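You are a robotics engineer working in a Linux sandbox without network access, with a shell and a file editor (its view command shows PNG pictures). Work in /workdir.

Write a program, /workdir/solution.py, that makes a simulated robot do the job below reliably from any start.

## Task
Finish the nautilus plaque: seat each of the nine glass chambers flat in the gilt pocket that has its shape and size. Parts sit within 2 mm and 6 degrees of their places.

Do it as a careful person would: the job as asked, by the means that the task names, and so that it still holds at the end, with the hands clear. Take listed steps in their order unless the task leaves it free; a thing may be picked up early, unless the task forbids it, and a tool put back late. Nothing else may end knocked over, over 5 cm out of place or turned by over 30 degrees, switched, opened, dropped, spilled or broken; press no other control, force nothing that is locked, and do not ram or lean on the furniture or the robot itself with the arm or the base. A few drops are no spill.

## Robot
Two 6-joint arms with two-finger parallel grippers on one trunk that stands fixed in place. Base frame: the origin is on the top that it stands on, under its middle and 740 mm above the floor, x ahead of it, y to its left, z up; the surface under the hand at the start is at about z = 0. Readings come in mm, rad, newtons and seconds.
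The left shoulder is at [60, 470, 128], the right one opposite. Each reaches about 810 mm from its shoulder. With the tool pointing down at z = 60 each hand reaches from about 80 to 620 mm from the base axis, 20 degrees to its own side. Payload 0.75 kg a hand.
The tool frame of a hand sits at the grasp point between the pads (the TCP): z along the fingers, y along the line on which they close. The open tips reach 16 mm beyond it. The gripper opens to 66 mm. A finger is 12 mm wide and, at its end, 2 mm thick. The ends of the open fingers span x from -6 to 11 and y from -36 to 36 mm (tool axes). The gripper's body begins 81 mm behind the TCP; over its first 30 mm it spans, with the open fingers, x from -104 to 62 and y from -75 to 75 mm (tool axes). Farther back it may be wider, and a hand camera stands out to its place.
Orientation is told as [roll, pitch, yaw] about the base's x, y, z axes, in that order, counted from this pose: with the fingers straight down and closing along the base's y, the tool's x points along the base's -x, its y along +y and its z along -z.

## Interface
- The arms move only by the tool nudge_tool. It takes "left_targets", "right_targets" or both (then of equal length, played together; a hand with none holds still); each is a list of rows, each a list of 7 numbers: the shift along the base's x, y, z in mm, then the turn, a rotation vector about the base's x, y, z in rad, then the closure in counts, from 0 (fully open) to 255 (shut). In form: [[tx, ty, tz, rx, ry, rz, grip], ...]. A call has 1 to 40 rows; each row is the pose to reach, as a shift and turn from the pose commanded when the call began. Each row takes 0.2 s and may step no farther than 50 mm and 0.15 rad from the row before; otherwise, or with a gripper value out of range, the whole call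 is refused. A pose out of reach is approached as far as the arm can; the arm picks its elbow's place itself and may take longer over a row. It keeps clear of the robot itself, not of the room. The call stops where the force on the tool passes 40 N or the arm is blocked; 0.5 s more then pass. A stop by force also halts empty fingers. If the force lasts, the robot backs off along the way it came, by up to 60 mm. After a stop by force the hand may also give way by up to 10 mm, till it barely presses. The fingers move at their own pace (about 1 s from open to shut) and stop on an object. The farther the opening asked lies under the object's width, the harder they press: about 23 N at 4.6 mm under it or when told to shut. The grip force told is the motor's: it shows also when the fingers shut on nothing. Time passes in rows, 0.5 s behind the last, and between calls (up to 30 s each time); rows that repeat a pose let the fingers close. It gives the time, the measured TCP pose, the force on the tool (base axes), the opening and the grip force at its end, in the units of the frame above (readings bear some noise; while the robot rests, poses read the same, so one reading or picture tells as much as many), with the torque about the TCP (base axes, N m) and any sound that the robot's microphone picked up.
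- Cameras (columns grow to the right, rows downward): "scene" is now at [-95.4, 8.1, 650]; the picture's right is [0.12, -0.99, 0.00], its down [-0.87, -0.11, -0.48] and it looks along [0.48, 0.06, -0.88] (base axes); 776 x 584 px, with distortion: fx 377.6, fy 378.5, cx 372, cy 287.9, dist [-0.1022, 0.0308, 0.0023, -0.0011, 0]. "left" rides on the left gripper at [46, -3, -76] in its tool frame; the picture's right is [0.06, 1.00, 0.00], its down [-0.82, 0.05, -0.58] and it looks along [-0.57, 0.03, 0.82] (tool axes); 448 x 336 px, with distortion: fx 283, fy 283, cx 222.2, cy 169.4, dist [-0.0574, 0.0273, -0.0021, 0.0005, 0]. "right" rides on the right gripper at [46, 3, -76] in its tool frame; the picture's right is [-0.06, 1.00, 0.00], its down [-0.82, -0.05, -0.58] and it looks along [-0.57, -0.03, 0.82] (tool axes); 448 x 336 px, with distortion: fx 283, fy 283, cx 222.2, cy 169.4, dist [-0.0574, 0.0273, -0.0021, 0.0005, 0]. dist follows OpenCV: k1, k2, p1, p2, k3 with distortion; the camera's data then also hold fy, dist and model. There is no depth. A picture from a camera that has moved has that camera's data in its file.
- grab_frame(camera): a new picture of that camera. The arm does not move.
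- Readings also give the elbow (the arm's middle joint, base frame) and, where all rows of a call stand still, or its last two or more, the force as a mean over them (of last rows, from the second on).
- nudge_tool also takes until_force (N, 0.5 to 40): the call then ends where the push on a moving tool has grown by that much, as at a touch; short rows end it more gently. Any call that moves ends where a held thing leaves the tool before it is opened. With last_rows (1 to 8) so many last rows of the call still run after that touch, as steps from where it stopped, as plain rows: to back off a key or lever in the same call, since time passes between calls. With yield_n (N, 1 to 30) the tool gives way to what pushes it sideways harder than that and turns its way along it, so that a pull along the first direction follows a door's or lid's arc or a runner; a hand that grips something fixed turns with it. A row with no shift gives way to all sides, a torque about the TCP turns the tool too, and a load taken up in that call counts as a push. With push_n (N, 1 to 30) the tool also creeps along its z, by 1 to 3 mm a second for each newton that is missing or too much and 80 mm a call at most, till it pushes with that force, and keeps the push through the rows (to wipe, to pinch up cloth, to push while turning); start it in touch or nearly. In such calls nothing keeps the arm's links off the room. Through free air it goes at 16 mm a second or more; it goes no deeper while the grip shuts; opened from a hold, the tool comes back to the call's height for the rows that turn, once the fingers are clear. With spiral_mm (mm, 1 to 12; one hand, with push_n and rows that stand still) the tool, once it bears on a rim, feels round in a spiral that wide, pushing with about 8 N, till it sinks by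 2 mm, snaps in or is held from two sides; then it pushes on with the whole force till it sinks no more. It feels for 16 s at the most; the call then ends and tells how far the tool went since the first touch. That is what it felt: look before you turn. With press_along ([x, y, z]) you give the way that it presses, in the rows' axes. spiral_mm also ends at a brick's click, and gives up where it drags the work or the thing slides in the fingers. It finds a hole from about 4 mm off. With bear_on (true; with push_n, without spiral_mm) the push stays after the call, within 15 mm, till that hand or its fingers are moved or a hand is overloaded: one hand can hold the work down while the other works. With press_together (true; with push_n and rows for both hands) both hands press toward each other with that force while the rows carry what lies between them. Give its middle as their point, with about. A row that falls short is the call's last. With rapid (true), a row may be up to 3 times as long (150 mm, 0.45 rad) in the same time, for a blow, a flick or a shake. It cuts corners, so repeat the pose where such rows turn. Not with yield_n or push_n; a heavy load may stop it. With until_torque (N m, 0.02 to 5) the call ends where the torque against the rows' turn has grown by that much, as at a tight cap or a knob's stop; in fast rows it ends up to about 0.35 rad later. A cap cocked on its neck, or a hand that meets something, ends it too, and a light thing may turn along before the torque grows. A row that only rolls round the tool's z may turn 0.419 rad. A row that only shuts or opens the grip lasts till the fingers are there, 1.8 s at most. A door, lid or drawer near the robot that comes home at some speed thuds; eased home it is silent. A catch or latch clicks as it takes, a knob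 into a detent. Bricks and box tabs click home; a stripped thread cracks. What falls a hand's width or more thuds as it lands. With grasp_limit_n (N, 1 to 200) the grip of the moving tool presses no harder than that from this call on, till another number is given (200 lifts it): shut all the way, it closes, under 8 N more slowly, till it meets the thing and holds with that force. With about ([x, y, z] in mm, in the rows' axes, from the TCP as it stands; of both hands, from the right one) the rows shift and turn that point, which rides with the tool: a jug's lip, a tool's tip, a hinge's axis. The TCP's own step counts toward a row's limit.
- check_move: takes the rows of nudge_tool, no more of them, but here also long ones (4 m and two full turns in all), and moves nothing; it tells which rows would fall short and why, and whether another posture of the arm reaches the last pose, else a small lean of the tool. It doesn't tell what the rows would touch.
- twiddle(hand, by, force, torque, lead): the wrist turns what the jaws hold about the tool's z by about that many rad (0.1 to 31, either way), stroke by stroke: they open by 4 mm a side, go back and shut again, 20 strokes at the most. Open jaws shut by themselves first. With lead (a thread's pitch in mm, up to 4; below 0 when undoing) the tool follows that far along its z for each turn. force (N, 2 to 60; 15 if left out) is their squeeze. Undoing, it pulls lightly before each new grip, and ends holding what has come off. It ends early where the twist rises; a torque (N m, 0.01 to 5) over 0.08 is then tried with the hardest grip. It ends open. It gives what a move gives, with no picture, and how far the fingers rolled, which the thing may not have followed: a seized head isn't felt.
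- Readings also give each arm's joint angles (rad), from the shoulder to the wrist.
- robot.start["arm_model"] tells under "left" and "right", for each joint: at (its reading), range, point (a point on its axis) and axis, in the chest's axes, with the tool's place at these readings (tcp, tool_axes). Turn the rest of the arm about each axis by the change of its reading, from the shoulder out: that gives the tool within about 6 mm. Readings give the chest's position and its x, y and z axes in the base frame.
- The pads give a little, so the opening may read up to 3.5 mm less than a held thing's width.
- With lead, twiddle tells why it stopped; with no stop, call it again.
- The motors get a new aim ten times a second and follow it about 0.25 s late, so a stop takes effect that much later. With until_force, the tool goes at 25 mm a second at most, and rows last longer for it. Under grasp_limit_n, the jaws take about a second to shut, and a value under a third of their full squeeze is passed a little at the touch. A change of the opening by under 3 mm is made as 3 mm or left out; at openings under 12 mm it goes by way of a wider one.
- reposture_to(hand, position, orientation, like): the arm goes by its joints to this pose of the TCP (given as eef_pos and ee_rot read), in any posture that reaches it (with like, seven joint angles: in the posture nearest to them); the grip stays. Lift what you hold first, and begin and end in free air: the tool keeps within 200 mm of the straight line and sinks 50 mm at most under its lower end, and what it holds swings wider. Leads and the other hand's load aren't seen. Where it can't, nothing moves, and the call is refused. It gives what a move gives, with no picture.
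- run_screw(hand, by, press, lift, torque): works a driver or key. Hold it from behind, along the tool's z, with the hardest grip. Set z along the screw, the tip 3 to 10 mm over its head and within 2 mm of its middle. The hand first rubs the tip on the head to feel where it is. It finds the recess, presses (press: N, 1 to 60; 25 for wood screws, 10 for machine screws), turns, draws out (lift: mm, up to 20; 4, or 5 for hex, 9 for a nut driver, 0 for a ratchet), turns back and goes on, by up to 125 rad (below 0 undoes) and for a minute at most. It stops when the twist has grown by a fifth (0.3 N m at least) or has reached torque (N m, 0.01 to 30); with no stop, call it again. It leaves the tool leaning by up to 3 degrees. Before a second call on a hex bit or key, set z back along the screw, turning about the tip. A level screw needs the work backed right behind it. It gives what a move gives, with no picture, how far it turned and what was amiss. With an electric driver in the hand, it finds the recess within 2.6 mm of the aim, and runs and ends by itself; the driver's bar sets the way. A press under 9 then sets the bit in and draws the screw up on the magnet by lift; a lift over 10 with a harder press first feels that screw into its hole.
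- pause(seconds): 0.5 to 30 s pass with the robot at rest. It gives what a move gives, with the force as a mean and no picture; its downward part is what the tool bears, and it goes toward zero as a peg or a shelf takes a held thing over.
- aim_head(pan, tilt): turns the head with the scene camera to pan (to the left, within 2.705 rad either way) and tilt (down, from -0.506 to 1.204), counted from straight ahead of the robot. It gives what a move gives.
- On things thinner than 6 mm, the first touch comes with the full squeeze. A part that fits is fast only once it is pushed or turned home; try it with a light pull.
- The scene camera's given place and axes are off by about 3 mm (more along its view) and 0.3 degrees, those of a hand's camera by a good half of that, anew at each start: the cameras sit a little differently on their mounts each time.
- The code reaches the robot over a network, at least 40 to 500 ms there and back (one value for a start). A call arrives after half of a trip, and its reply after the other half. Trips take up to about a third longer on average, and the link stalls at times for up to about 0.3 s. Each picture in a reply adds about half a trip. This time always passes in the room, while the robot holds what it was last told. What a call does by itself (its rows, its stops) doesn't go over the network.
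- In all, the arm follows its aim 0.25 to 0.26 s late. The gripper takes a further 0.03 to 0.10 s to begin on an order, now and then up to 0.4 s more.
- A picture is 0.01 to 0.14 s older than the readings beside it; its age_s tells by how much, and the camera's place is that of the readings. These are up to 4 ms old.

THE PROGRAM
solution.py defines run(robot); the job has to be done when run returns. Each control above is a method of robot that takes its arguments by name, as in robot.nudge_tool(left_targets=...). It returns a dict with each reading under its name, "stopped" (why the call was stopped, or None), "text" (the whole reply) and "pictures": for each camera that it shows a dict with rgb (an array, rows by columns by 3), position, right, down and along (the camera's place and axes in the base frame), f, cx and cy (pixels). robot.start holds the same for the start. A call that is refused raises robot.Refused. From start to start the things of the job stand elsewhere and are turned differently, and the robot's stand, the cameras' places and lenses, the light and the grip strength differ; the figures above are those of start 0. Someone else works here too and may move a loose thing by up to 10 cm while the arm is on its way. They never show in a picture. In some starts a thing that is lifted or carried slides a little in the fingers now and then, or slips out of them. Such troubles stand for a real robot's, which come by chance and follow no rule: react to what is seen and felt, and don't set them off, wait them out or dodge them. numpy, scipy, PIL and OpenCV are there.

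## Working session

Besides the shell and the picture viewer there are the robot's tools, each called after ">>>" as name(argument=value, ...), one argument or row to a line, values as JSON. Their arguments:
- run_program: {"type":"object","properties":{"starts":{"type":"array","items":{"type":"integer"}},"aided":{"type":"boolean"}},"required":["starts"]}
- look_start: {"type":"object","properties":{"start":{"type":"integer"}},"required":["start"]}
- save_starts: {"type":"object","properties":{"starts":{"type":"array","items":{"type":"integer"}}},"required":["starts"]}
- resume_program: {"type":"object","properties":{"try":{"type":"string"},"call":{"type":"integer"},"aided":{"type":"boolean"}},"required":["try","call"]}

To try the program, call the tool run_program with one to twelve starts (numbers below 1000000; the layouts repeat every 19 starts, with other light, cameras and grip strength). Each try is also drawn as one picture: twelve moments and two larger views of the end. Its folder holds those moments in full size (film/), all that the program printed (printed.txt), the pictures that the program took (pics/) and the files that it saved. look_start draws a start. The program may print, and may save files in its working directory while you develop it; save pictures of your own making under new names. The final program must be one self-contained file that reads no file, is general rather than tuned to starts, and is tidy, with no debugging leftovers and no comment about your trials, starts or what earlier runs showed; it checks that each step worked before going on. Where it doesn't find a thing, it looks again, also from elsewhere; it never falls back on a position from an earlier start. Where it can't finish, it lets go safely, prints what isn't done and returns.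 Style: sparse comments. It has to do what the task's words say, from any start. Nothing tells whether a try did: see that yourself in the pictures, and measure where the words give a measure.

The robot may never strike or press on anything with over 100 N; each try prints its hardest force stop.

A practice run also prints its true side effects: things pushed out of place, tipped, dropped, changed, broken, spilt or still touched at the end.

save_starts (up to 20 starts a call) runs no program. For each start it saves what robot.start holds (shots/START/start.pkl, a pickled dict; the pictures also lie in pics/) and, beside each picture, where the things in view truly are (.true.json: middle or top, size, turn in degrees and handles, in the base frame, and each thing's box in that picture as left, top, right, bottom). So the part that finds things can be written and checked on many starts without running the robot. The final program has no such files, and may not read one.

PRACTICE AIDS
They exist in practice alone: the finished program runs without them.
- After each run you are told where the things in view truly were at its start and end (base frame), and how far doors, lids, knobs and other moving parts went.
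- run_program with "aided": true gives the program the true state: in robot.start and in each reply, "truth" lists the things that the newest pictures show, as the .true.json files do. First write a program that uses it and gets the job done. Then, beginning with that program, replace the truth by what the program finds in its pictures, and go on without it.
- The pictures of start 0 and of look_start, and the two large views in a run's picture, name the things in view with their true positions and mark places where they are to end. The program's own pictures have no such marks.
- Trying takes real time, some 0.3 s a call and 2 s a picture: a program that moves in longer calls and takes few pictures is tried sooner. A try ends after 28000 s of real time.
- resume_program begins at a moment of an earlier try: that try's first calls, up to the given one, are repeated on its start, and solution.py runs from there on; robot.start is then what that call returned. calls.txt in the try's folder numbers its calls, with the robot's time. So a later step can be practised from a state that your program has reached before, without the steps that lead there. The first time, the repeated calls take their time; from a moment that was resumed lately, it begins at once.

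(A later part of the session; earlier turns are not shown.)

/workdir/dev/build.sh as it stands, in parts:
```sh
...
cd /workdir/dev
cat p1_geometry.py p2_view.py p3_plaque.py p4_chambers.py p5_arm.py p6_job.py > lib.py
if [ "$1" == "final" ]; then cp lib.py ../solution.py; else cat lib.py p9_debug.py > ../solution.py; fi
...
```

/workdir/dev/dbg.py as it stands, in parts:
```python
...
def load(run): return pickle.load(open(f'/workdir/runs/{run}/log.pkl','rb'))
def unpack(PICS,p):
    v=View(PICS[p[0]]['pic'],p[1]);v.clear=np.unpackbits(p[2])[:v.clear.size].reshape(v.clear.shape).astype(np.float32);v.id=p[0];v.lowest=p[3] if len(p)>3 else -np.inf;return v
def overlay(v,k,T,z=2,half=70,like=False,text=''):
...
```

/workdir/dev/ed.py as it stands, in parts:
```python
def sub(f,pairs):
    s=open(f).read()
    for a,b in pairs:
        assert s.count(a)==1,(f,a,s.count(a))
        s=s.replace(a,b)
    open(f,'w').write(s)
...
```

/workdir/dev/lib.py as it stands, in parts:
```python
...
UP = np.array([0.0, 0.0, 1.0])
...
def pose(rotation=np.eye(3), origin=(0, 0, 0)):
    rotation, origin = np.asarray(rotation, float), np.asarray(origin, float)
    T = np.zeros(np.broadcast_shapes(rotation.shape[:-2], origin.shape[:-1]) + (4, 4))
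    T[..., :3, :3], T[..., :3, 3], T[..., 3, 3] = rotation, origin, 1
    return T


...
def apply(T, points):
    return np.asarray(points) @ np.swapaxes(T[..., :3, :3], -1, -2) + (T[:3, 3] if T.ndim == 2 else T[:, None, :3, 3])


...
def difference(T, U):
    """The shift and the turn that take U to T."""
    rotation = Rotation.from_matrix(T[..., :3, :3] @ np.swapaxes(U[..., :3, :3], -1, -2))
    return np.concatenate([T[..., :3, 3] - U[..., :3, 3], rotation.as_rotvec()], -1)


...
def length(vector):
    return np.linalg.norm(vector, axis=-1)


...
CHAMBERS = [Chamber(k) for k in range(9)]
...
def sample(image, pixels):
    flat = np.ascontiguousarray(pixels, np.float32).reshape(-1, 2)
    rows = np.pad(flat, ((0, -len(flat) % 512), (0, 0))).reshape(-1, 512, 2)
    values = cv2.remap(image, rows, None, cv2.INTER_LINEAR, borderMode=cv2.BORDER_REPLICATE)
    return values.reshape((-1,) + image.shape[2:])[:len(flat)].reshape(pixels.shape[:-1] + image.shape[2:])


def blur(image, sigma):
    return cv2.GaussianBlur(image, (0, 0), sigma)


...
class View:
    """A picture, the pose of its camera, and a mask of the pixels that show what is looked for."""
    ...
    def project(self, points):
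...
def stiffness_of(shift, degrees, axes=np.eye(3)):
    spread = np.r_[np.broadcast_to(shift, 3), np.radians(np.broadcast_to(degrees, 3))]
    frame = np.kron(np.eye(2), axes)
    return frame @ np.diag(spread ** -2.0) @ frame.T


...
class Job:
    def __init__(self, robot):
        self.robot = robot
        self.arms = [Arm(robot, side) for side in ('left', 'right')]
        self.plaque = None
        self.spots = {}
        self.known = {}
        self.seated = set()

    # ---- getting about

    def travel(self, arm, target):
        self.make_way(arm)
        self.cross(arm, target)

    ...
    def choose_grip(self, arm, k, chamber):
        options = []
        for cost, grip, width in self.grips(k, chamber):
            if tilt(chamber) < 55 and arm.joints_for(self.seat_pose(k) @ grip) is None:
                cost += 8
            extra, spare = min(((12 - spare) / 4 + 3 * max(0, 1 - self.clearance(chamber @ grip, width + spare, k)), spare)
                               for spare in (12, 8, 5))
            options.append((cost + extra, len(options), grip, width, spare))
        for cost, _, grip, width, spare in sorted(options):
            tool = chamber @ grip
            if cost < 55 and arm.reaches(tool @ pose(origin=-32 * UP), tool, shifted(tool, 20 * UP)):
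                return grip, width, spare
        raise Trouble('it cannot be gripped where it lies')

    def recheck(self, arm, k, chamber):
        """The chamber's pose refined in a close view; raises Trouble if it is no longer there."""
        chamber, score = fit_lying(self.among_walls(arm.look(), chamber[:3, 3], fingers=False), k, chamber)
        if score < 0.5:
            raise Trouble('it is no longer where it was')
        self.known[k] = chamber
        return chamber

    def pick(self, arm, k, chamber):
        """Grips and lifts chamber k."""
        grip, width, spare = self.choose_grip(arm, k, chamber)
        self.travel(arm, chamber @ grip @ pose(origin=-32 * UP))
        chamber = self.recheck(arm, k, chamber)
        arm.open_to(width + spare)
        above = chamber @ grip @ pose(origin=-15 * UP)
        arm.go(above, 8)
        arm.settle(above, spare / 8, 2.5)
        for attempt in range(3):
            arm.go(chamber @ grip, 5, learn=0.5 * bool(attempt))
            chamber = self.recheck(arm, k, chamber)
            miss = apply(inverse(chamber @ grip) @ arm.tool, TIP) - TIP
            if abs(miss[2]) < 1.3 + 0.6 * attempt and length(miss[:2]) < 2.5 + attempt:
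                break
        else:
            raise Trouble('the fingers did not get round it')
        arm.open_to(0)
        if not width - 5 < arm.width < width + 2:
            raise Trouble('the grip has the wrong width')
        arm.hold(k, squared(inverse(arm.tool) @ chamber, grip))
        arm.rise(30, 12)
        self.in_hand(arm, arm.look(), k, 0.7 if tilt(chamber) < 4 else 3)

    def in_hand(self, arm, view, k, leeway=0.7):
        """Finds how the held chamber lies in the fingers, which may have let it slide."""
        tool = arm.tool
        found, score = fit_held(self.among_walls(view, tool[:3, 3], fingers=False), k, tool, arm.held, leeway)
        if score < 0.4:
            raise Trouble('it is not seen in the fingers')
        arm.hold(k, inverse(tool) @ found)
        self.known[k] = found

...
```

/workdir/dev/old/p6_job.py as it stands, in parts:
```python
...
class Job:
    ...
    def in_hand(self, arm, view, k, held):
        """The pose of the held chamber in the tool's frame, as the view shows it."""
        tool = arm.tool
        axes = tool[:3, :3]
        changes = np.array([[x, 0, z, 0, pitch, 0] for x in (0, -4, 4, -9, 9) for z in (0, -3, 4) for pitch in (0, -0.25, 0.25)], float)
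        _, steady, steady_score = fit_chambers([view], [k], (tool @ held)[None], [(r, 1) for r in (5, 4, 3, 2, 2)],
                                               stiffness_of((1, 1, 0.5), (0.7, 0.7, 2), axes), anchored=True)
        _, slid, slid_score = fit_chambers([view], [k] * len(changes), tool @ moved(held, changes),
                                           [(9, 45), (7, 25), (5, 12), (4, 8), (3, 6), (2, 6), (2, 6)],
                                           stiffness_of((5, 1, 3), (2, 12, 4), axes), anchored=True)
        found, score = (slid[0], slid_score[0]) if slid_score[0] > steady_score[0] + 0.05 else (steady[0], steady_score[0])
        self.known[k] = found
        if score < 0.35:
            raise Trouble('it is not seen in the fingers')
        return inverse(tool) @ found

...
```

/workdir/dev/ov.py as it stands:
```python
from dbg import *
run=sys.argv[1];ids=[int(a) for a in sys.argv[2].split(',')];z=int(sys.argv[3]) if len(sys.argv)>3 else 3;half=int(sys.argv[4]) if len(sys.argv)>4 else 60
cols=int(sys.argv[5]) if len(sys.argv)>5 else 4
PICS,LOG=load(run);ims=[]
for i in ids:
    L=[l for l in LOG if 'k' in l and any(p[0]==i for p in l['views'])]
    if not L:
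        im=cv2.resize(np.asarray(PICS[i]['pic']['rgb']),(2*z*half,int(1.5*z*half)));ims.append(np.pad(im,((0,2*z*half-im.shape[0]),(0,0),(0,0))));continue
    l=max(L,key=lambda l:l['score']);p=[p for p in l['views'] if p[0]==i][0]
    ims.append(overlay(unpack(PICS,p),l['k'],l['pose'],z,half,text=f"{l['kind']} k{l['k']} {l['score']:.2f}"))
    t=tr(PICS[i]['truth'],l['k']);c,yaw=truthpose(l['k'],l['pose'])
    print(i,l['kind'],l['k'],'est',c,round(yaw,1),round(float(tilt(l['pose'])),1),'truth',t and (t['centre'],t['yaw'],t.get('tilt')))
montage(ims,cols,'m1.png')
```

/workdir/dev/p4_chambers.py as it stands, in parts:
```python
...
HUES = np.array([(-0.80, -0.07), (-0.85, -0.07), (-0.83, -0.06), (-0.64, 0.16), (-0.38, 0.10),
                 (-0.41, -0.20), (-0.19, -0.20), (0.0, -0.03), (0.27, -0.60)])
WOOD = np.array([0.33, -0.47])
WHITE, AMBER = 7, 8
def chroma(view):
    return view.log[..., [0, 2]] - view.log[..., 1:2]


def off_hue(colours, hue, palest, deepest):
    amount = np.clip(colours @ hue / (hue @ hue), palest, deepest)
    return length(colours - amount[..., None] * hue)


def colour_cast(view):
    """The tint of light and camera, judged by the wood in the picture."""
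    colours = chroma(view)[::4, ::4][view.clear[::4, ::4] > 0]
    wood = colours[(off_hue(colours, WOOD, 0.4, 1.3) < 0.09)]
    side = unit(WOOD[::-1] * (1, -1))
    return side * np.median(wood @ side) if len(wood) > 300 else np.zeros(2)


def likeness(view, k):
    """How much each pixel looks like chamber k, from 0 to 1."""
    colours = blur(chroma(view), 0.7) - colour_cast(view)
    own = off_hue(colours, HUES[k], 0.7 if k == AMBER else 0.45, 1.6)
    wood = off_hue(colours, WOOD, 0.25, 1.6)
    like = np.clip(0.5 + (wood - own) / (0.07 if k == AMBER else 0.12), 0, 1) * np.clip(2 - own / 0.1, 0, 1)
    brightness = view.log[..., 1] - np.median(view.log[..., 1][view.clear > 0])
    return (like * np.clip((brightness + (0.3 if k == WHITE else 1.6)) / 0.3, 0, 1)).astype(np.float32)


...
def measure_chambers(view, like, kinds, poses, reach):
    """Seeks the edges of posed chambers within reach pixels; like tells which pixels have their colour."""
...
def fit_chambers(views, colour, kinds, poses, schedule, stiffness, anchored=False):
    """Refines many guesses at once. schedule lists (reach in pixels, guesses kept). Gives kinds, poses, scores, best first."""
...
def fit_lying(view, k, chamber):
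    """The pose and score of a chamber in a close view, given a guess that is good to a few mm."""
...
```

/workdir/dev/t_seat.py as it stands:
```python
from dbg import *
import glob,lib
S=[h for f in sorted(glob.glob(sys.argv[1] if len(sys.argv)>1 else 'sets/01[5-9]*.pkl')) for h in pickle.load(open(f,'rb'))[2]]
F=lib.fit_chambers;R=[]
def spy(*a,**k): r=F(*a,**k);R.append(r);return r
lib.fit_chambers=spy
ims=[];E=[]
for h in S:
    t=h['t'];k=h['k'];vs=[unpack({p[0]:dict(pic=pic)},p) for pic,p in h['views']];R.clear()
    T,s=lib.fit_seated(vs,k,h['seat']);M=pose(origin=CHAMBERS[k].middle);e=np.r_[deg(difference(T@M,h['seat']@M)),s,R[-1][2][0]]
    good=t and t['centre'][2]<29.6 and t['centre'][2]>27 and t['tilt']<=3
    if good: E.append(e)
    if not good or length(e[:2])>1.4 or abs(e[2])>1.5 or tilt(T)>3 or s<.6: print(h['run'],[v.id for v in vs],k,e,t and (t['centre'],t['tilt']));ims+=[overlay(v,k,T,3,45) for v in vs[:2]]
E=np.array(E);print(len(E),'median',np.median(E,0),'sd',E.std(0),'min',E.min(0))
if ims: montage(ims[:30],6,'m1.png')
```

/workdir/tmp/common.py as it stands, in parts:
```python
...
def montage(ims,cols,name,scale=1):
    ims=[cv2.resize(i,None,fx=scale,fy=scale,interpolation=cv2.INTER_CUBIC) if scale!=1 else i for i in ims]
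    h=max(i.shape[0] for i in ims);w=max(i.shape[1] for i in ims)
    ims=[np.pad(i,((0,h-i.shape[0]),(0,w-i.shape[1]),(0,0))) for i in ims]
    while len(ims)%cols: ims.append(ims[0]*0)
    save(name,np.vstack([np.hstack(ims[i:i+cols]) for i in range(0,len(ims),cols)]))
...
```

>>> run_program(
  starts=[62,49,50,52],
  aided=true,
)

```text
start 62: the program ran to its end; ended at 835 s after 475 calls; force stops 0; side effects: none; picture: runs/019_start62/film.png
truly, at the start (base frame, mm): teal glass chamber middle [198.0, 160.0, 16.0], turned -50.0 degrees; teal glass chamber middle [209.0, -284.0, 16.0], turned -87.0 degrees; teal glass chamber middle [189.0, 226.0, 16.0], turned -104.0 degrees; blue glass chamber middle [142.0, -174.0, 11.0], turned -45.0 degrees; blue glass chamber middle [152.0, 312.0, 14.0], turned -136.0 degrees; green glass chamber middle [236.0, -176.0, 16.0], turned 61.0 degrees; green glass chamber middle [353.0, 152.0, 12.0], turned 152.0 degrees; white glass chamber middle [192.0, -373.0, 16.0], turned -8.0 degrees; brown glass chamber middle [346.0, 318.0, 14.0], turned -55.0 degrees; nautilus plaque middle [248.0, -5.0, 13.0], turned -90.0 degrees; left glass chamber board middle [248.0, 245.0, 4.0], turned -90.0 degrees; right glass chamber board middle [248.0, -256.0, 4.0], turned -89.0 degrees
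truly, at the end (base frame, mm): teal glass chamber middle [267.0, -42.0, 28.0], turned -89.0 degrees; teal glass chamber middle [292.0, -37.0, 28.0], turned -90.0 degrees; teal glass chamber middle [306.0, -14.0, 28.0], turned -91.0 degrees; blue glass chamber middle [307.0, 20.0, 28.0], turned -91.0 degrees; blue glass chamber middle [291.0, 43.0, 28.0], turned -89.0 degrees; green glass chamber middle [248.0, 50.0, 28.0], turned -90.0 degrees; green glass chamber middle [215.0, 41.0, 28.0], turned -90.0 degrees; white glass chamber middle [198.0, 3.0, 28.0], turned -90.0 degrees; brown glass chamber middle [199.0, -45.0, 28.0], turned -90.0 degrees; right glass chamber board middle [248.0, -256.0, 4.0], turned -89.0 degrees; left glass chamber board middle [248.0, 245.0, 4.0], turned -90.0 degrees
all nine chambers are seated
calls 475 pics 112 sim 835 real 623

start 49: the program ran to its end; ended at 1044 s after 497 calls; force stops 0; side effects: none; picture: runs/019_start49/film.png
truly, at the start (base frame, mm): teal glass chamber middle [293.0, 133.0, 16.0], turned -44.0 degrees; teal glass chamber middle [345.0, -187.0, 14.0], turned -105.0 degrees; teal glass chamber middle [229.0, 211.0, 16.0], turned 100.0 degrees; blue glass chamber middle [226.0, -211.0, 16.0], turned -107.0 degrees; blue glass chamber middle [150.0, 336.0, 14.0], turned -31.0 degrees; green glass chamber middle [272.0, -383.0, 13.0], turned 24.0 degrees; green glass chamber middle [310.0, 207.0, 16.0], turned 34.0 degrees; white glass chamber middle [162.0, -358.0, 16.0], turned 64.0 degrees; brown glass chamber middle [259.0, 327.0, 16.0], turned -19.0 degrees; nautilus plaque middle [248.0, -5.0, 13.0], turned -90.0 degrees; left glass chamber board middle [248.0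, 245.0, 4.0], turned -90.0 degrees; right glass chamber board middle [248.0, -255.0, 4.0], turned -90.0 degrees
truly, at the end (base frame, mm): teal glass chamber middle [267.0, -42.0, 28.0], turned -90.0 degrees; teal glass chamber middle [292.0, -37.0, 28.0], turned -90.0 degrees; teal glass chamber middle [306.0, -15.0, 28.0], turned -91.0 degrees; blue glass chamber middle [307.0, 20.0, 28.0], turned -90.0 degrees; blue glass chamber middle [291.0, 42.0, 28.0], turned -90.0 degrees; green glass chamber middle [249.0, 51.0, 28.0], turned -90.0 degrees; green glass chamber middle [216.0, 41.0, 28.0], turned -90.0 degrees; white glass chamber middle [198.0, 4.0, 28.0], turned -90.0 degrees; brown glass chamber middle [199.0, -45.0, 28.0], turned -90.0 degrees; right glass chamber board middle [248.0, -255.0, 4.0], turned -90.0 degrees; left glass chamber board middle [248.0, 245.0, 4.0], turned -90.0 degrees
all nine chambers are seated
calls 497 pics 117 sim 1043 real 742

start 50: the program ran to its end; ended at 810 s after 435 calls; force stops 0; side effects: none; picture: runs/019_start50/film.png
truly, at the start (base frame, mm): teal glass chamber middle [195.0, 141.0, 16.0], turned -54.0 degrees; teal glass chamber middle [346.0, -234.0, 13.0], turned -124.0 degrees; teal glass chamber middle [172.0, 265.0, 16.0], turned -81.0 degrees; blue glass chamber middle [148.0, -280.0, 11.0], turned -59.0 degrees; blue glass chamber middle [226.0, 286.0, 16.0], turned -90.0 degrees; green glass chamber middle [263.0, -237.0, 16.0], turned -59.0 degrees; green glass chamber middle [347.0, 202.0, 15.0], turned 92.0 degrees; white glass chamber middle [264.0, -349.0, 16.0], turned -165.0 degrees; brown glass chamber middle [290.0, 334.0, 16.0], turned 108.0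 degrees; left glass chamber board middle [252.0, 248.0, 4.0], turned -89.0 degrees; right glass chamber board middle [248.0, -255.0, 4.0], turned -90.0 degrees
truly, at the end (base frame, mm): teal glass chamber middle [267.0, -42.0, 28.0], turned -90.0 degrees; teal glass chamber middle [292.0, -38.0, 28.0], turned -90.0 degrees; teal glass chamber middle [305.0, -14.0, 28.0], turned -90.0 degrees; blue glass chamber middle [306.0, 19.0, 28.0], turned -90.0 degrees; blue glass chamber middle [291.0, 43.0, 28.0], turned -90.0 degrees; green glass chamber middle [249.0, 50.0, 28.0], turned -90.0 degrees; green glass chamber middle [215.0, 41.0, 28.0], turned -89.0 degrees; white glass chamber middle [198.0, 3.0, 28.0], turned -90.0 degrees; brown glass chamber middle [199.0, -45.0, 28.0], turned -91.0 degrees; right glass chamber board middle [248.0, -255.0, 4.0], turned -90.0 degrees; left glass chamber board middle [252.0, 248.0, 4.0], turned -89.0 degrees
chamber 8: it slipped out of the fingers
all nine chambers are seated
calls 435 pics 112 sim 810 real 603

start 52: the program ran to its end; ended at 1622 s after 819 calls; force stops 0; side effects: none; picture: runs/019_start52/film.png
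truly, at the start (base frame, mm): teal glass chamber middle [212.0, 175.0, 16.0], turned 14.0 degrees; teal glass chamber middle [330.0, -174.0, 16.0], turned -168.0 degrees; teal glass chamber middle [220.0, 257.0, 16.0], turned 163.0 degrees; blue glass chamber middle [192.0, -286.0, 16.0], turned 148.0 degrees; blue glass chamber middle [165.0, 345.0, 16.0], turned 39.0 degrees; green glass chamber middle [310.0, -284.0, 16.0], turned 166.0 degrees; green glass chamber middle [335.0, 177.0, 16.0], turned 71.0 degrees; white glass chamber middle [201.0, -380.0, 14.0], turned -79.0 degrees; brown glass chamber middle [344.0, 347.0, 15.0], turned 18.0 degrees; right glass chamber board middle [248.0, -255.0, 4.0], turned -90.0 degrees; left glass chamber board middle [248.0, 245.0, 4.0], turned -90.0 degrees
truly, at the end (base frame, mm): teal glass chamber middle [267.0, -42.0, 28.0], turned -91.0 degrees; teal glass chamber middle [292.0, -37.0, 28.0], turned -90.0 degrees; teal glass chamber middle [306.0, -15.0, 28.0], turned -90.0 degrees; blue glass chamber middle [307.0, 20.0, 28.0], turned -90.0 degrees; blue glass chamber middle [291.0, 42.0, 28.0], turned -91.0 degrees; green glass chamber middle [248.0, 50.0, 28.0], turned -90.0 degrees; green glass chamber middle [215.0, 41.0, 28.0], turned -90.0 degrees; white glass chamber middle [199.0, 3.0, 28.0], turned -90.0 degrees; brown glass chamber middle [199.0, -45.0, 28.0], turned -90.0 degrees; left glass chamber board middle [248.0, 245.0, 4.0], turned -90.0 degrees; right glass chamber board middle [248.0, -255.0, 4.0], turned -90.0 degrees
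chamber 1: it is no longer where it was
chamber 8: it is no longer where it was
chamber 8: it is no longer where it was
chamber 8: it is no longer where it was
chamber 8: it is no longer where it was
chamber 8: it is no longer where it was
chamber 8: it is no longer where it was
chamber 8: it is no longer where it was
chamber 8: it is no longer where it was
chamber 8: it is no longer where it was
chamber 8: it is no longer where it was
chamber 8: it is no longer where it was
chamber 8: it is no longer where it was
all nine chambers are seated
calls 819 pics 170 sim 1622 real 1100
```

```bash
cd /workdir/runs; grep -v -E "line True|plaque pic|settled|  check" 019_start52/trace.txt | awk '/done with 6/{f=1} f' | cut -c1-190 | grep -v "pick TROUBLE" | head -48; grep -B4 -A1 "recheck TROUBLE" 019_start52/trace.txt | head -6 | cut -c1-190
```

```text
[354 740s] =========== done with 6 True
[367 774s]  identify pics [90, 91] [7, 8] [0.67] (7, array([ 197.08, -368.82,   15.96]), 12.7, 'low', -0.3)
[371 774s]  grip right 7 [-0.98  0.    0.21] [-0.21  0.   -0.98] 44.4 12
[376 785s]   recheck pic 92 [0.62] [-0.14 -0.27  0.8   0.02 -0.02 -0.42] tip [ 7.53 -0.88 30.96] T [201, -380, 14] -79.0 13
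[380 791s] recheck TROUBLE it is no longer where it was
[395 823s]  identify pics [94, 95] [7, 8] [0.45, 0.69] (7, array([ 197.02, -368.82,   16.23]), 13.0, 'low', -0.1)
[399 823s]  grip right 7 [-0.98  0.    0.21] [-0.21  0.   -0.98] 44.4 12
[404 835s]   recheck pic 96 [0.64] [-0.03 -0.32  0.65 -0.01  0.14 -0.05] tip [ 6.58  0.8  30.88] T [201, -380, 14] -79.0 13
[408 841s] recheck TROUBLE it is no longer where it was
[423 873s]  identify pics [98, 99] [7, 8] [0.48, 0.77] (7, array([ 196.82, -368.79,   16.39]), 13.2, 'low', -0.2)
[427 873s]  grip right 7 [-0.98  0.    0.21] [-0.21  0.   -0.98] 44.4 12
[432 884s]   recheck pic 100 [0.65] [ 0.15 -0.39  0.45 -0.16 -0.18 -0.2 ] tip [ 7.28 -0.19 31.53] T [201, -380, 14] -79.0 13
[436 891s] recheck TROUBLE it is no longer where it was
[451 922s]  identify pics [102, 103] [7, 8] [0.48, 0.76] (7, array([ 196.76, -368.83,   16.25]), 13.1, 'low', -0.3)
[455 922s]  grip right 7 [-0.98  0.    0.21] [-0.21  0.   -0.98] 44.4 12
[460 934s]   recheck pic 104 [0.62] [ 0.27 -0.33  0.4  -0.04  0.07 -0.09] tip [ 7.21  0.11 31.7 ] T [201, -380, 14] -79.0 13
[464 940s] recheck TROUBLE it is no longer where it was
[479 972s]  identify pics [106, 107] [7, 8] [0.46, 0.75] (7, array([ 196.81, -368.77,   16.55]), 13.2, 'low', 0.1)
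[483 972s]  grip right 7 [-0.98  0.    0.21] [-0.21  0.   -0.98] 44.4 12
[488 984s]   recheck pic 108 [0.62] [-0.12 -0.53  0.33  0.02 -0.35 -0.14] tip [ 7.82 -0.64 30.82] T [201, -380, 14] -79.0 13
[492 991s] recheck TROUBLE it is no longer where it was
[507 1022s]  identify pics [110, 111] [7, 8] [0.48, 0.7] (7, array([ 196.81, -368.64,   16.02]), 13.8, 'low', -1.0)
[511 1022s]  grip right 7 [-0.98  0.    0.21] [-0.21  0.   -0.98] 44.4 12
[516 1034s]   recheck pic 112 [0.63] [ 0.03 -0.74  0.67  0.07  0.15 -0.03] tip [ 6.26  0.5  31.4 ] T [201, -380, 14] -79.0 13
[520 1040s] recheck TROUBLE it is no longer where it was
[535 1072s]  identify pics [114, 115] [7, 8] [0.47, 0.77] (7, array([ 196.84, -368.94,   16.52]), 13.6, 'low', -0.3)
[539 1072s]  grip right 7 [-0.98  0.    0.21] [-0.21  0.   -0.98] 44.4 12
[544 1084s]   recheck pic 116 [0.63] [ 0.02 -0.32  0.23 -0.06 -0.09  0.1 ] tip [ 6.68  0.   30.58] T [201, -380, 14] -79.0 13
[548 1090s] recheck TROUBLE it is no longer where it was
[563 1122s]  identify pics [118, 119] [7, 8] [0.48, 0.76] (7, array([ 196.55, -368.8 ,   16.51]), 13.4, 'low', -0.1)
[567 1122s]  grip right 7 [-0.98  0.    0.21] [-0.21  0.   -0.98] 44.4 12
[572 1134s]   recheck pic 120 [0.65] [ 0.47 -0.4   0.33 -0.1  -0.3  -0.16] tip [ 7.26  0.63 31.34] T [201, -380, 14] -79.0 13
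[576 1140s] recheck TROUBLE it is no longer where it was
[578 1145s] =========== done with 7 False
[586 1164s]  identify pics [122, 123] [7, 8] [0.45, 0.78] (8, array([330.7 , 343.32,  20.14]), 13.5, 'low', 1.8)
[587 1164s]  grip left 8 [ 1. -0.  0.] [ 0.  0. -1.] 48.4 12
[590 1170s]   recheck pic 124 [0.94] [ 0.47 -0.73  0.47 -1.63  0.16  0.34] tip [-0.01 -0.13 30.83] T [344, 347, 15] 18.0 13
[594 1177s]   recheck pic 125 [0.9] [ 0.12  0.32  0.32 -0.4   0.12  0.11] tip [-0.55  0.72 -0.32] T [344, 347, 15] 18.0 13
[595 1179s]   shut 47.5
[597 1181s]   in_hand pic 126 [0.93, 0.93, 0.93] at [-0.3  -0.29 -0.48] pitch -0.1 vs seat [138.13 371.06  20.66  12.24  11.23 108.34] 47.5 T [345, 347, 43] 19.0 13
[597 1181s] PICK 
[601 1190s]   in_hand pic 127 [0.84, 0.84, 0.86] at [-0.22 -0.33 -0.32] pitch 1.2 vs seat [-0.87  0.37 31.33 -1.18 -0.38  0.13] 47.5 T [200, -45, 61] -90.0 2
[605 1196s]   in_hand pic 128 [0.87, 0.87, 0.87] at [-0.17 -0.29 -0.37] pitch 1.3 vs seat [ 0.57 -0.05  8.51  0.25  0.26 -0.05] 47.5 T [200, -45, 37] -90.0 0
[607 1200s]    trimmed [ 0.51 -0.22 -0.02  0.03  0.23 -0.03] -> [-0.49 -0.   -0.32  0.12  0.54  0.1 ] [-0.  1. -0.  5.  2.  1.]
[609 1202s]   in_hand pic 129 [0.86, 0.86, 0.87] at [-0.27 -0.34 -0.32] pitch 1.3 vs seat [-0.12  0.03 -0.94  0.32  0.67  0.21] 47.5 T [199, -45, 28] -90.0 0
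[611 1207s] INSERT True
[618 1219s]  seated? 8 [130, 131] [1.01] [-0.21  0.28 -0.29 -0.61  0.73 -0.21] T [199, -45, 28] -90.0 0
[618 1219s] INSPECT [0, 1, 2, 3, 4, 5, 6, 8]
[39 104s]  identify pics [9, 10] [0, 1, 2, 3] [0.85, 0.83] (0, array([210.83, 171.7 ,  16.4 ]), 0.0, 'low', 8.4)
[40 104s]  grip left 0 [ 1. -0.  0.] [ 0.  0. -1.] 23.9 12
[41 112s]    line True 40 0.25 [-0.29 -0.07 -0.26  0.04  0.02 -0.06] [-3.3, 7.6, -0.7]
[42 114s]    line True 15 0.25 [ 0.54  0.19  0.9  -0.16  0.1   0.29] [0.1, -1.7, 3.9]
[43 114s] recheck TROUBLE it is no longer where it was
[43 114s] pick TROUBLE it is no longer where it was
```

```bash
cd /workdir/dev; python ov.py 019_start52 11,92,93,97,94,95 2 110 3; grep -v -E "line True|plaque pic|settled|  check" ../runs/019_start52/trace.txt | grep -A3 -B8 "shut 4[34]" | tail -12 | cut -c1-190
```

```text
11 fit_lying 0 est [206.3  174.99  16.4 ] 14.2 0.0 truth ([262.0, 239.0, 16.0], 20.0, 0)
92 fit_lying 7 est [ 197.11 -377.09   14.97] -80.0 12.7 truth ([201.0, -380.0, 14.0], -79.0, 13)
93 fit_lying 7 est [ 197.24 -377.33   14.18] -80.8 12.7 truth ([201.0, -380.0, 14.0], -79.0, 13)
97 fit_lying 7 est [ 197.21 -377.42   14.27] -80.7 12.7 truth ([201.0, -380.0, 14.0], -79.0, 13)
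94 identify 7 est [ 197.21 -376.81   14.39] -79.8 13.0 truth ([201.0, -380.0, 14.0], -79.0, 13)
95 identify 7 est [ 197.21 -376.81   14.39] -79.8 13.0 truth ([201.0, -380.0, 14.0], -79.0, 13)
[739 1457s]  grip right 7 [-0.98  0.    0.21] [-0.21  0.   -0.98] 44.4 12
[744 1468s]   recheck pic 152 [0.59] [ 0.04 -0.37  0.32  0.14  0.   -0.05] tip [ 7.41  0.55 30.78] T [201, -380, 14] -79.0 13
[748 1474s] recheck TROUBLE it is no longer where it was
[748 1474s] pick TROUBLE it is no longer where it was
[763 1506s]  identify pics [154, 155] [7] [0.49, 0.72] (7, array([ 197.17, -368.91,   16.13]), 13.2, 'low', -0.5)
[767 1506s]  grip right 7 [-0.98  0.    0.21] [-0.21  0.   -0.98] 44.4 12
[772 1519s]   recheck pic 156 [0.66] [-0.17 -0.17  0.51  0.11 -0.08 -0.31] tip [ 7.39 -0.89 31.17] T [201, -380, 14] -79.0 13
[777 1526s]   recheck pic 157 [0.5] [ 0.03 -0.46 -0.43 -0.52 -0.3  -0.6 ] tip [ 1.22 -1.45 -0.06] T [201, -380, 14] -79.0 13
[778 1529s]   shut 43.6
[780 1531s]   in_hand pic 158 [0.49, 0.48, 0.49] at [ 0.91 -0.04  0.34] pitch 12.0 vs seat [   2.42 -383.54   16.95   12.78   -2.1     9.16] 43.6 T [202, -380, 43] -80.0 12
[780 1531s] PICK 
[785 1542s]   in_hand pic 159 [0.87, 0.87, 0.88] at [ 1.15 -0.09 -0.23] pitch 11.7 vs seat [ 0.56 -0.57 31.84 -0.16  0.37  0.15] 43.6 T [200, 3, 61] -90.0 1
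```

View /workdir/dev/m1.png

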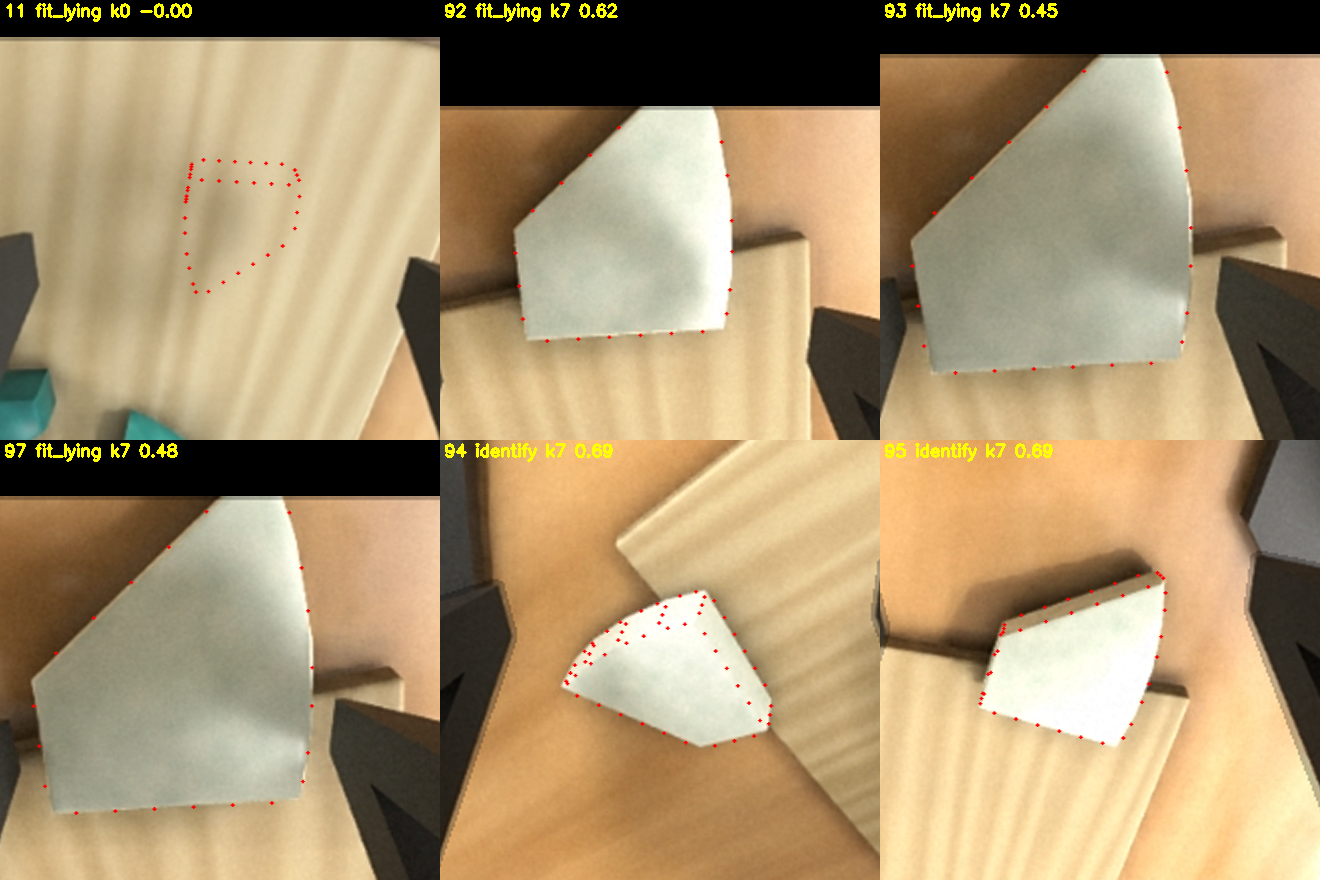

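```bash
cd /workdir/dev; cat > t1.py <<'EOF'
from dbg import *
PICS,LOG=load('019_start52');ims=[]
for i in (92,93,94,158):
    L=[l for l in LOG if 'k' in l and any(p[0]==i for p in l['views'])]
    l=max(L,key=lambda l:l['score']);p=[p for p in l['views'] if p[0]==i][0];v=unpack(PICS,p)
    ims.append(overlay(v,7,l['pose'],1,160,like=True))
    uv=v.project(apply(l['pose'],CHAMBERS[7].corners[7:]*[.8,.8,1]));uo=v.project(apply(l['pose'],CHAMBERS[7].corners[7:]*[1.15,1.15,1]))
    print(i,colour_cast(v),np.median(v.log[...,1]));print(sample(chroma(v),uv).T,sample(v.log,uv)[:,1]);print(sample(chroma(v),uo).T,sample(v.log,uo)[:,1])
    m=measure_chambers(v,likeness(v,7),np.array([7]),l['pose'][None],2);u=m[3][0]>0;print(m[1][0][u],m[2][0][u])
montage(ims,4,'m1.png')
EOF
python t1.py
```

```text
92 [-0.03 -0.02] 5.2352753
[[-0.    0.   -0.   -0.   -0.01 -0.01  0.  ]
 [-0.12 -0.05 -0.03 -0.02 -0.08 -0.1  -0.14]] [5.32 5.58 5.59 5.59 5.55 5.49 5.21]
[[ 0.15  0.12  0.13  0.24  0.24 -0.    0.34]
 [-0.32 -0.26 -0.27 -0.33 -0.36 -0.07 -0.53]] [5.16 5.37 5.26 5.15 5.12 5.57 4.5 ]
[-0.16 -0.31 -1.78 -1.79  0.2  -0.05  0.1  -0.08  0.22  0.08 -0.04 -0.06 -0.16 -0.13  0.2   0.14  0.35  0.45  0.06] [0.25 0.38 0.29 0.23 0.3  0.74 0.76 0.78 0.9  0.88 0.86 0.81 0.15 0.14 0.14 0.14 0.15 0.28 0.2 ]
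93 [-0.02 -0.01] 5.066777
[[-0.   -0.   -0.    0.02 -0.01 -0.01  0.01]
 [-0.12 -0.11 -0.1  -0.13 -0.11 -0.1  -0.17]] [5.12 5.34 5.33 5.12 5.32 5.4  5.02]
[[ 0.15  0.12  0.13  0.22  0.23  0.22  0.26]
 [-0.33 -0.25 -0.26 -0.31 -0.35 -0.34 -0.36]] [5.08 5.35 5.09 5.1  5.17 5.05 4.64]
[-1.11 -0.94  0.23  0.5  -0.05 -0.01  0.31 -0.14 -0.21 -1.05 -1.8   0.38  0.    0.44  0.13 -0.05 -0.59 -1.19 -0.13 -0.87 -1.  ] [0.25 0.23 0.37 0.25 0.45 0.3  0.38 0.76 0.26 0.33 0.39 0.58 0.7  0.13 0.13 0.13 0.14 0.14 0.13 0.18 0.09]
94 [-0.03 -0.02] 5.017662
[[-0.01 -0.01 -0.    0.   -0.01 -0.01 -0.01]
 [-0.09 -0.06 -0.05 -0.08 -0.12 -0.12 -0.11]] [5.51 5.58 5.58 5.52 5.36 5.35 5.41]
[[ 0.25  0.   -0.    0.03  0.28  0.29  0.29]
 [-0.4  -0.04 -0.04 -0.1  -0.47 -0.48 -0.44]] [4.86 5.58 5.58 5.5  5.01 5.08 4.96]
[-0.13 -0.86 -0.19 -1.87 -0.21 -0.23 -0.13  1.53 -0.2   0.84 -0.28 -0.05 -0.35 -0.15 -0.37  0.89 -0.57  0.83  1.53 -1.75 -0.98 -0.63  1.05 -2.19  0.95 -0.17  1.07  0.67  0.92  0.37  1.02 -0.21  0.98
 -0.45  0.06  0.11  0.26  0.07  0.09  0.35  1.04  1.15  1.1  -0.01 -0.24 -0.11] [0.33 0.19 0.31 0.25 0.3  0.19 0.41 0.22 0.38 0.21 0.37 0.24 0.46 0.42 0.57 0.84 0.07 0.8  0.03 0.   0.29 0.28 0.87 0.12 0.77 0.14 0.36 0.27 0.17 0.25 0.15 0.29 0.14 0.17 0.36 0.19 0.13 0.25 0.33
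 0.25 0.15 0.25 0.46 0.39 0.49 0.51]
158 [-0.02 -0.01] 5.0721235
[[-0.02  0.    0.01  0.01 -0.01 -0.02  0.  ]
 [-0.13 -0.13 -0.15 -0.09 -0.09 -0.1  -0.18]] [5.09 5.09 4.95 5.43 5.52 5.49 5.05]
[[ 0.05  0.07  0.09  0.23  0.26  0.13  0.28]
 [-0.14 -0.21 -0.19 -0.29 -0.38 -0.2  -0.41]] [4.38 4.23 4.18 4.86 5.21 5.37 4.81]
[ 0.14  0.33 -0.12  0.16  0.17 -0.94  0.67 -1.12 -0.31 -0.26  0.06  0.07  0.1  -0.11 -0.4   0.8   0.39 -0.12  1.86  0.77 -0.32] [0.26 0.2  0.21 0.19 0.27 0.34 0.13 0.14 0.11 0.74 0.83 0.75 0.75 0.35 0.14 0.12 0.13 0.13 0.13 0.19 0.2 ]
```

View /workdir/dev/m1.png

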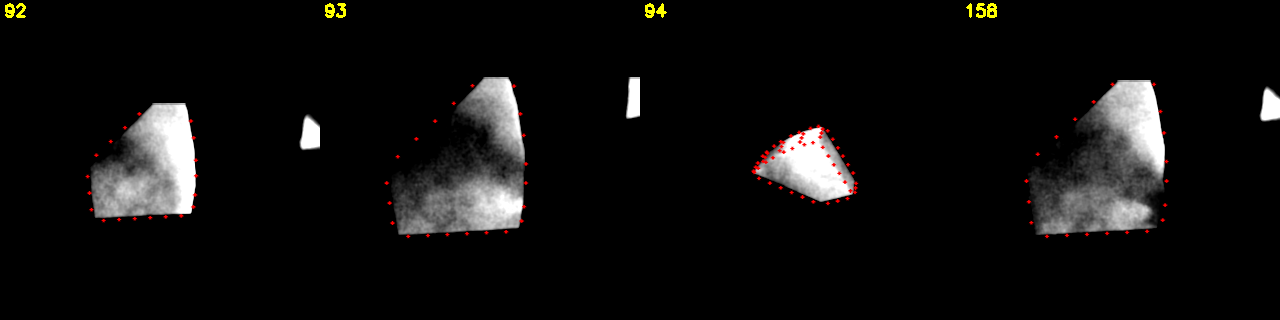

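```bash
cd /workdir/dev; python mkset.py 019_start52 019_start62 019_start49 019_start50 | cut -c1-30; cat > t2.py <<'EOF'
from dbg import *
import glob
# chroma inside each chamber's top and on its surroundings
D={k:[] for k in range(9)}
for f in sorted(glob.glob('sets/*.pkl')):
    H,I,S=pickle.load(open(f,'rb'))
    for h in H:
        k=h['k']
        if k not in (7,8): continue
        v=View(h['pic'],h['cam'])
        kk,P,s=fit_chambers([v],k,[k],h['prior'][None],[(8,1),(5,1),(3,1),(2,1),(2,1)],stiffness_of(3,2))
        if s[0]<.4: continue
        top=CHAMBERS[k].corners[7:];m=top.mean(0)
        ins=np.concatenate([m+(top-m)*u for u in (.3,.6,.85)]);uv=v.project(apply(P[0],ins));ok=sample(v.frame,uv)>.9
        c=sample(blur(chroma(v),.7),uv[ok]);cast=colour_cast(v)
        wood=chroma(v)[::4,::4].reshape(-1,2);L=v.rgb[::4,::4].reshape(-1,3);w=(off_hue(wood-cast,WOOD,.3,1.3)<.08)
        D[k].append((h['run'],h['id'],s[0],cast,np.percentile(c-cast,[5,50,95],axis=0).T.ravel(),np.percentile((wood[w]-cast)[:,1],[97,50]) if w.sum()>50 else 0))
for k in (7,):
    last=None
    for d in D[k]:
        if d[0]!=last or d[2]<.7: print(d[0],d[1],'%.2f'%d[2],*d[3:])
        last=d[0]
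EOF
python t2.py
```

```text
019_start52 59 11 26 {'left': 
019_start62 58 10 18 {'left': 
019_start49 60 11 18 {'left': 
019_start50 57 11 18 {'left': 
013_start19 412 0.93 [-0. -0.] [ 0.01  0.01  0.01 -0.07 -0.05 -0.04] [-0.08 -0.31]
013_start19 415 0.57 [0.01 0.01] [-0.01  0.    0.01 -0.13 -0.08 -0.06] [-0.08 -0.16]
013_start19 416 0.50 [0.01 0.  ] [-0.01  0.    0.02 -0.13 -0.09 -0.06] [-0.08 -0.15]
013_start19 417 0.55 [0.01 0.  ] [-0.01  0.    0.02 -0.14 -0.08 -0.06] [-0.08 -0.15]
013_start19 418 0.69 [0.01 0.  ] [-0.01  0.    0.02 -0.13 -0.09 -0.03] [-0.08 -0.15]
015_start19 121 0.89 [-0. -0.] [ 0.    0.    0.   -0.07 -0.01  0.  ] [-0.08 -0.31]
015_start21 98 0.81 [-0.03 -0.02] [-0.    0.03  0.03 -0.04  0.    0.02] [-0.08 -0.29]
017_start20 95 0.91 [-0.01 -0.01] [ 0.    0.01  0.02 -0.08 -0.07 -0.04] [-0.09 -0.26]
017_start25 82 0.97 [-0. -0.] [-0.06 -0.06 -0.02 -0.01 -0.    0.01] [-0.08 -0.25]
017_start25 83 0.57 [-0. -0.] [-0.07 -0.06  0.15 -0.2  -0.01 -0.  ] [-0.09 -0.24]
017_start25 87 0.56 [-0. -0.] [-0.06 -0.05  0.04 -0.08 -0.01 -0.01] [-0.08 -0.24]
017_start25 90 0.50 [-0. -0.] [-0.06 -0.05 -0.04 -0.03 -0.02 -0.  ] [-0.08 -0.22]
017_start25 91 0.51 [-0. -0.] [-0.06 -0.05 -0.04 -0.05 -0.03 -0.02] [-0.08 -0.2 ]
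017_start25 98 0.54 [-0. -0.] [-0.07 -0.05 -0.04 -0.03 -0.02 -0.  ] [-0.08 -0.21]
017_start25 99 0.55 [0. 0.] [-0.07 -0.05 -0.04 -0.04 -0.03 -0.01] [-0.08 -0.19]
017_start25 102 0.54 [-0. -0.] [-0.06 -0.05 -0.03 -0.03 -0.02 -0.  ] [-0.07 -0.22]
017_start25 107 0.54 [-0. -0.] [-0.06 -0.05 -0.04 -0.03 -0.02  0.  ] [-0.08 -0.21]
017_start25 111 0.58 [0. 0.] [-0.07 -0.06  0.11 -0.18 -0.01  0.  ] [-0.08 -0.23]
017_start32 96 0.97 [0.01 0.01] [-0.02 -0.01 -0.01 -0.04 -0.03 -0.02] [-0.08 -0.34]
017_start32 105 0.43 [-0. -0.] [-0.02 -0.    0.1  -0.16 -0.02 -0.  ] [-0.08 -0.23]
018_start41 84 0.76 [-0.02 -0.01] [ 0.    0.02  0.04 -0.1  -0.08 -0.01] [-0.1  -0.28]
018_start43 82 0.73 [-0.02 -0.01] [-0.01 -0.    0.01 -0.07 -0.06 -0.04] [-0.09 -0.26]
018_start43 84 0.40 [-0.02 -0.01] [-0.02 -0.01  0.04 -0.1  -0.06 -0.05] [-0.08 -0.25]
018_start43 96 0.46 [-0.01 -0.01] [-0.03 -0.02  0.23 -0.34 -0.07 -0.06] [-0.09 -0.29]
018_start43 109 0.44 [-0.01 -0.01] [-0.03 -0.02  0.23 -0.34 -0.07 -0.06] [-0.09 -0.29]
018_start43 121 0.49 [-0.01 -0.01] [-0.03 -0.02  0.24 -0.34 -0.07 -0.06] [-0.09 -0.29]
018_start43 149 0.46 [-0.01 -0.01] [-0.03 -0.02  0.23 -0.34 -0.07 -0.06] [-0.09 -0.29]
018_start44 85 0.90 [-0.01 -0.01] [-0.    0.01  0.02 -0.08 -0.06  0.01] [-0.1 -0.3]
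018_start44 86 0.53 [-0.01 -0.01] [-0.02 -0.    0.19 -0.26 -0.08 -0.07] [-0.1 -0.3]
018_start44 87 0.46 [-0.01 -0.01] [-0.02  0.02  0.24 -0.35 -0.09 -0.07] [-0.1  -0.29]
018_start44 95 0.42 [-0.01 -0.  ] [-0.11 -0.01  0.01 -0.09 -0.07 -0.03] [-0.08 -0.25]
018_start44 96 0.49 [-0.01 -0.  ] [-0.02 -0.    0.01 -0.16 -0.08 -0.03] [-0.08 -0.25]
018_start46 95 0.50 [-0.02 -0.01] [-0.01  0.01  0.06 -0.1  -0.03  0.01] [-0.08 -0.21]
018_start46 96 0.47 [-0.02 -0.01] [-0.01  0.    0.14 -0.21 -0.05 -0.03] [-0.08 -0.21]
019_start49 87 0.85 [-0.04 -0.03] [-0.01  0.01  0.02 -0.09 -0.08 -0.04] [-0.09 -0.31]
019_start50 81 0.74 [-0.01 -0.01] [ 0.01  0.02  0.03 -0.1  -0.09 -0.07] [-0.09 -0.4 ]
019_start50 90 0.68 [-0.01 -0.01] [ 0.01  0.02  0.02 -0.11 -0.1  -0.09] [-0.09 -0.37]
019_start52 92 0.60 [-0.03 -0.02] [ 0.01  0.02  0.03 -0.13 -0.07  0.01] [-0.09 -0.26]
019_start52 93 0.47 [-0.02 -0.01] [ 0.01  0.02  0.04 -0.15 -0.12 -0.08] [-0.09 -0.26]
019_start52 158 0.49 [-0.02 -0.01] [ 0.    0.02  0.03 -0.15 -0.12 -0.05] [-0.09 -0.26]
019_start62 82 0.81 [-0.02 -0.02] [-0.01  0.    0.01 -0.05 -0.03 -0.01] [-0.08 -0.26]
019_start62 89 0.49 [0. 0.] [-0.04 -0.03 -0.02 -0.08 -0.07 -0.06] [-0.09 -0.25]
019_start62 90 0.70 [-0. -0.] [-0.04 -0.03 -0.02 -0.08 -0.06 -0.05] [-0.09 -0.23]
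```

```bash
cd /workdir/dev; cat > e1.py <<'EOF'
from ed import *
sub('p4_chambers.py',[("(0.0, -0.03), (0.27","(0.0, -0.07), (0.27"),("off_hue(colours, WOOD, 0.25, 1.6)","off_hue(colours, WOOD, 0.35 if k == WHITE else 0.25, 1.6)")])
sub('p6_job.py',[("        if score < 0.5:\n","        if score < 0.38:\n"),("        if score < 0.4:\n","        if score < 0.35:\n"),
("""        self.seated = set()

""","""        self.seated = set()
        self.tried = []

"""),
("""                cost += 8
""","""                cost += 8
            cost += 6 * sum(length(difference(chamber @ grip, T) * [1, 1, 1, 60, 60, 60]) < 8 for T in self.tried)
"""),
("""        self.travel(arm, chamber @ grip @ pose(origin=-32 * UP))
""","""        self.tried.append(chamber @ grip)
        self.travel(arm, chamber @ grip @ pose(origin=-32 * UP))
""")])
EOF
python e1.py; ./build.sh; python t1.py | grep -A0 -E "^\[.*\] \[0" | cut -c1-10 >/dev/null; cat > t3.py <<'EOF'
from dbg import *
import lib
for run in ('019_start52','018_start41','019_start50','013_start19'):
    PICS,LOG=load(run);n=0
    for l in LOG:
        if l.get('k')==7 and l['kind'] in ('fit_lying','fit_held') and l['score']<.75 and n<6 and len(l['views'][0])>3:
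            v=unpack(PICS,l['views'][0]);n+=1
            print(run,v.id,'%.2f -> %.2f'%(l['score'],fit_lying(v,7,l['pose'])[1]))
    del PICS,LOG
EOF
python t3.py; (python t_id.py > o2.txt &); python t_hand.py | cut -c1-150; python t_seat.py | tail -5 | cut -c1-150; sleep 100; tail -20 o2.txt | cut -c1-170
```

```text
019_start52 92 0.62 -> 0.87
019_start52 93 0.45 -> 0.67
019_start52 96 0.64 -> 0.81
019_start52 97 0.48 -> 0.67
019_start52 100 0.65 -> 0.84
019_start52 101 0.48 -> 0.72
018_start41 84 0.73 -> 0.78
018_start41 86 0.67 -> 0.84
018_start41 86 0.63 -> 0.82
019_start50 81 0.73 -> 0.94
019_start50 83 0.58 -> 0.82
019_start50 83 0.62 -> 0.81
019_start50 83 0.75 -> 0.98
019_start50 89 0.70 -> 0.97
019_start50 90 0.67 -> 0.94
013_start19 13 in_hand 0 [ 0.19  0.75  0.26 -6.2   0.21 -2.27] 0.80
013_start19 62 in_hand 1 [-0.29 -0.19 -0.09 -3.83  0.75 -0.23] 0.76
019_start49 98 in_hand 7 [ 0.62 -0.38 -3.58 -0.2  -0.44  0.07] 1.00
in_hand 496 mean [ 0.28  0.14  0.1  -0.02  0.11 -0.07  0.84] sd [0.41 0.43 0.58 0.45 0.42 0.41 0.09] minscore 0.58
recheck 286 mean [ 0.23  0.08  0.01  0.   -0.02  0.04  0.9 ] sd [0.4  0.38 0.61 0.04 0.08 0.36 0.09] minscore 0.60
019_start52 [57, 58] 3 [ 0.65  0.17 -0.62  0.81 -4.34 -0.66  0.91  0.91] ([307.0, 20.0, 28.0], 0)
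019_start52 [164, 165] 0 [ 0.8   0.21 -1.27 -1.1  -3.31 -1.58  0.89  0.89] ([267.0, -42.0, 28.0], 0)
019_start62 [48, 49] 3 [-0.13 -0.58 -0.39  0.88 -3.45 -0.96  1.02  1.02] ([307.0, 20.0, 28.0], 0)
019_start62 [106, 107] 0 [-0.   -0.52 -0.22  1.07  3.84  1.4   0.95  0.95] ([267.0, -42.0, 28.0], 0)
259 median [ 0.08  0.05 -0.37 -0.07 -0.34 -0.16  0.98  0.98] sd [0.33 0.41 0.41 1.01 1.53 0.52 0.09 0.09] min [-0.64 -0.99 -2.42 -2.14 -4.82 -1.64  0.
013_start19 [66, 67] 1 1 OK   [ 0.51 -0.33 -2.24  0.73  0.    0.83  0.33] z 24.0 tilt 0
   absent 013_start19 [81, 82] 4 [0, 1, 2] none 0.54 0.42
   absent 013_start19 [102, 103] None [0, 1, 2] none 0.30 0.30
   absent 013_start19 [143, 144] 2 [3, 4] none 0.10 0.10
   absent 013_start19 [191, 192] None [3, 4] none 0.11 0.11
   absent 013_start19 [196, 197] 0 [3, 4] FALSE POS 1.00 0.52
   absent 013_start19 [284, 285] None [5, 6] none 0.33 0.30
   absent 013_start19 [289, 290] 7 [5, 6] none 0.13 0.11
   absent 013_start19 [369, 370] None [5, 6] none 0.01 -0.00
015_start21 [107, 108] 8 8 OK   [ 0.01 -0.24 -2.55  0.16  0.    0.85  0.38] z 16.0 tilt 0
019_start50 [9, 10] 0 0 OK   [-0.18  0.09 -0.35 -0.64  0.    0.68  0.26] z 16.0 tilt 0
019_start52 [14, 15] 0 0 OK   [-0.04 -0.38  1.7  -1.17  4.65  0.77  0.18] z 16.0 tilt 0
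019_start52 [59, 60] 4 4 OK   [-0.4  -1.28  0.55 -2.05  0.    0.66  0.07] z 16.0 tilt 0
019_start52 [122, 123] 8 8 OK   [-0.08 -0.48  2.15 -0.65  0.52  0.78  0.34] z 15.0 tilt 13
188 median [ 0.1  -0.03 -0.31 -0.11  0.    0.9   0.35] sd [0.37 0.4  0.73 9.14 0.46 0.08 0.08]
```

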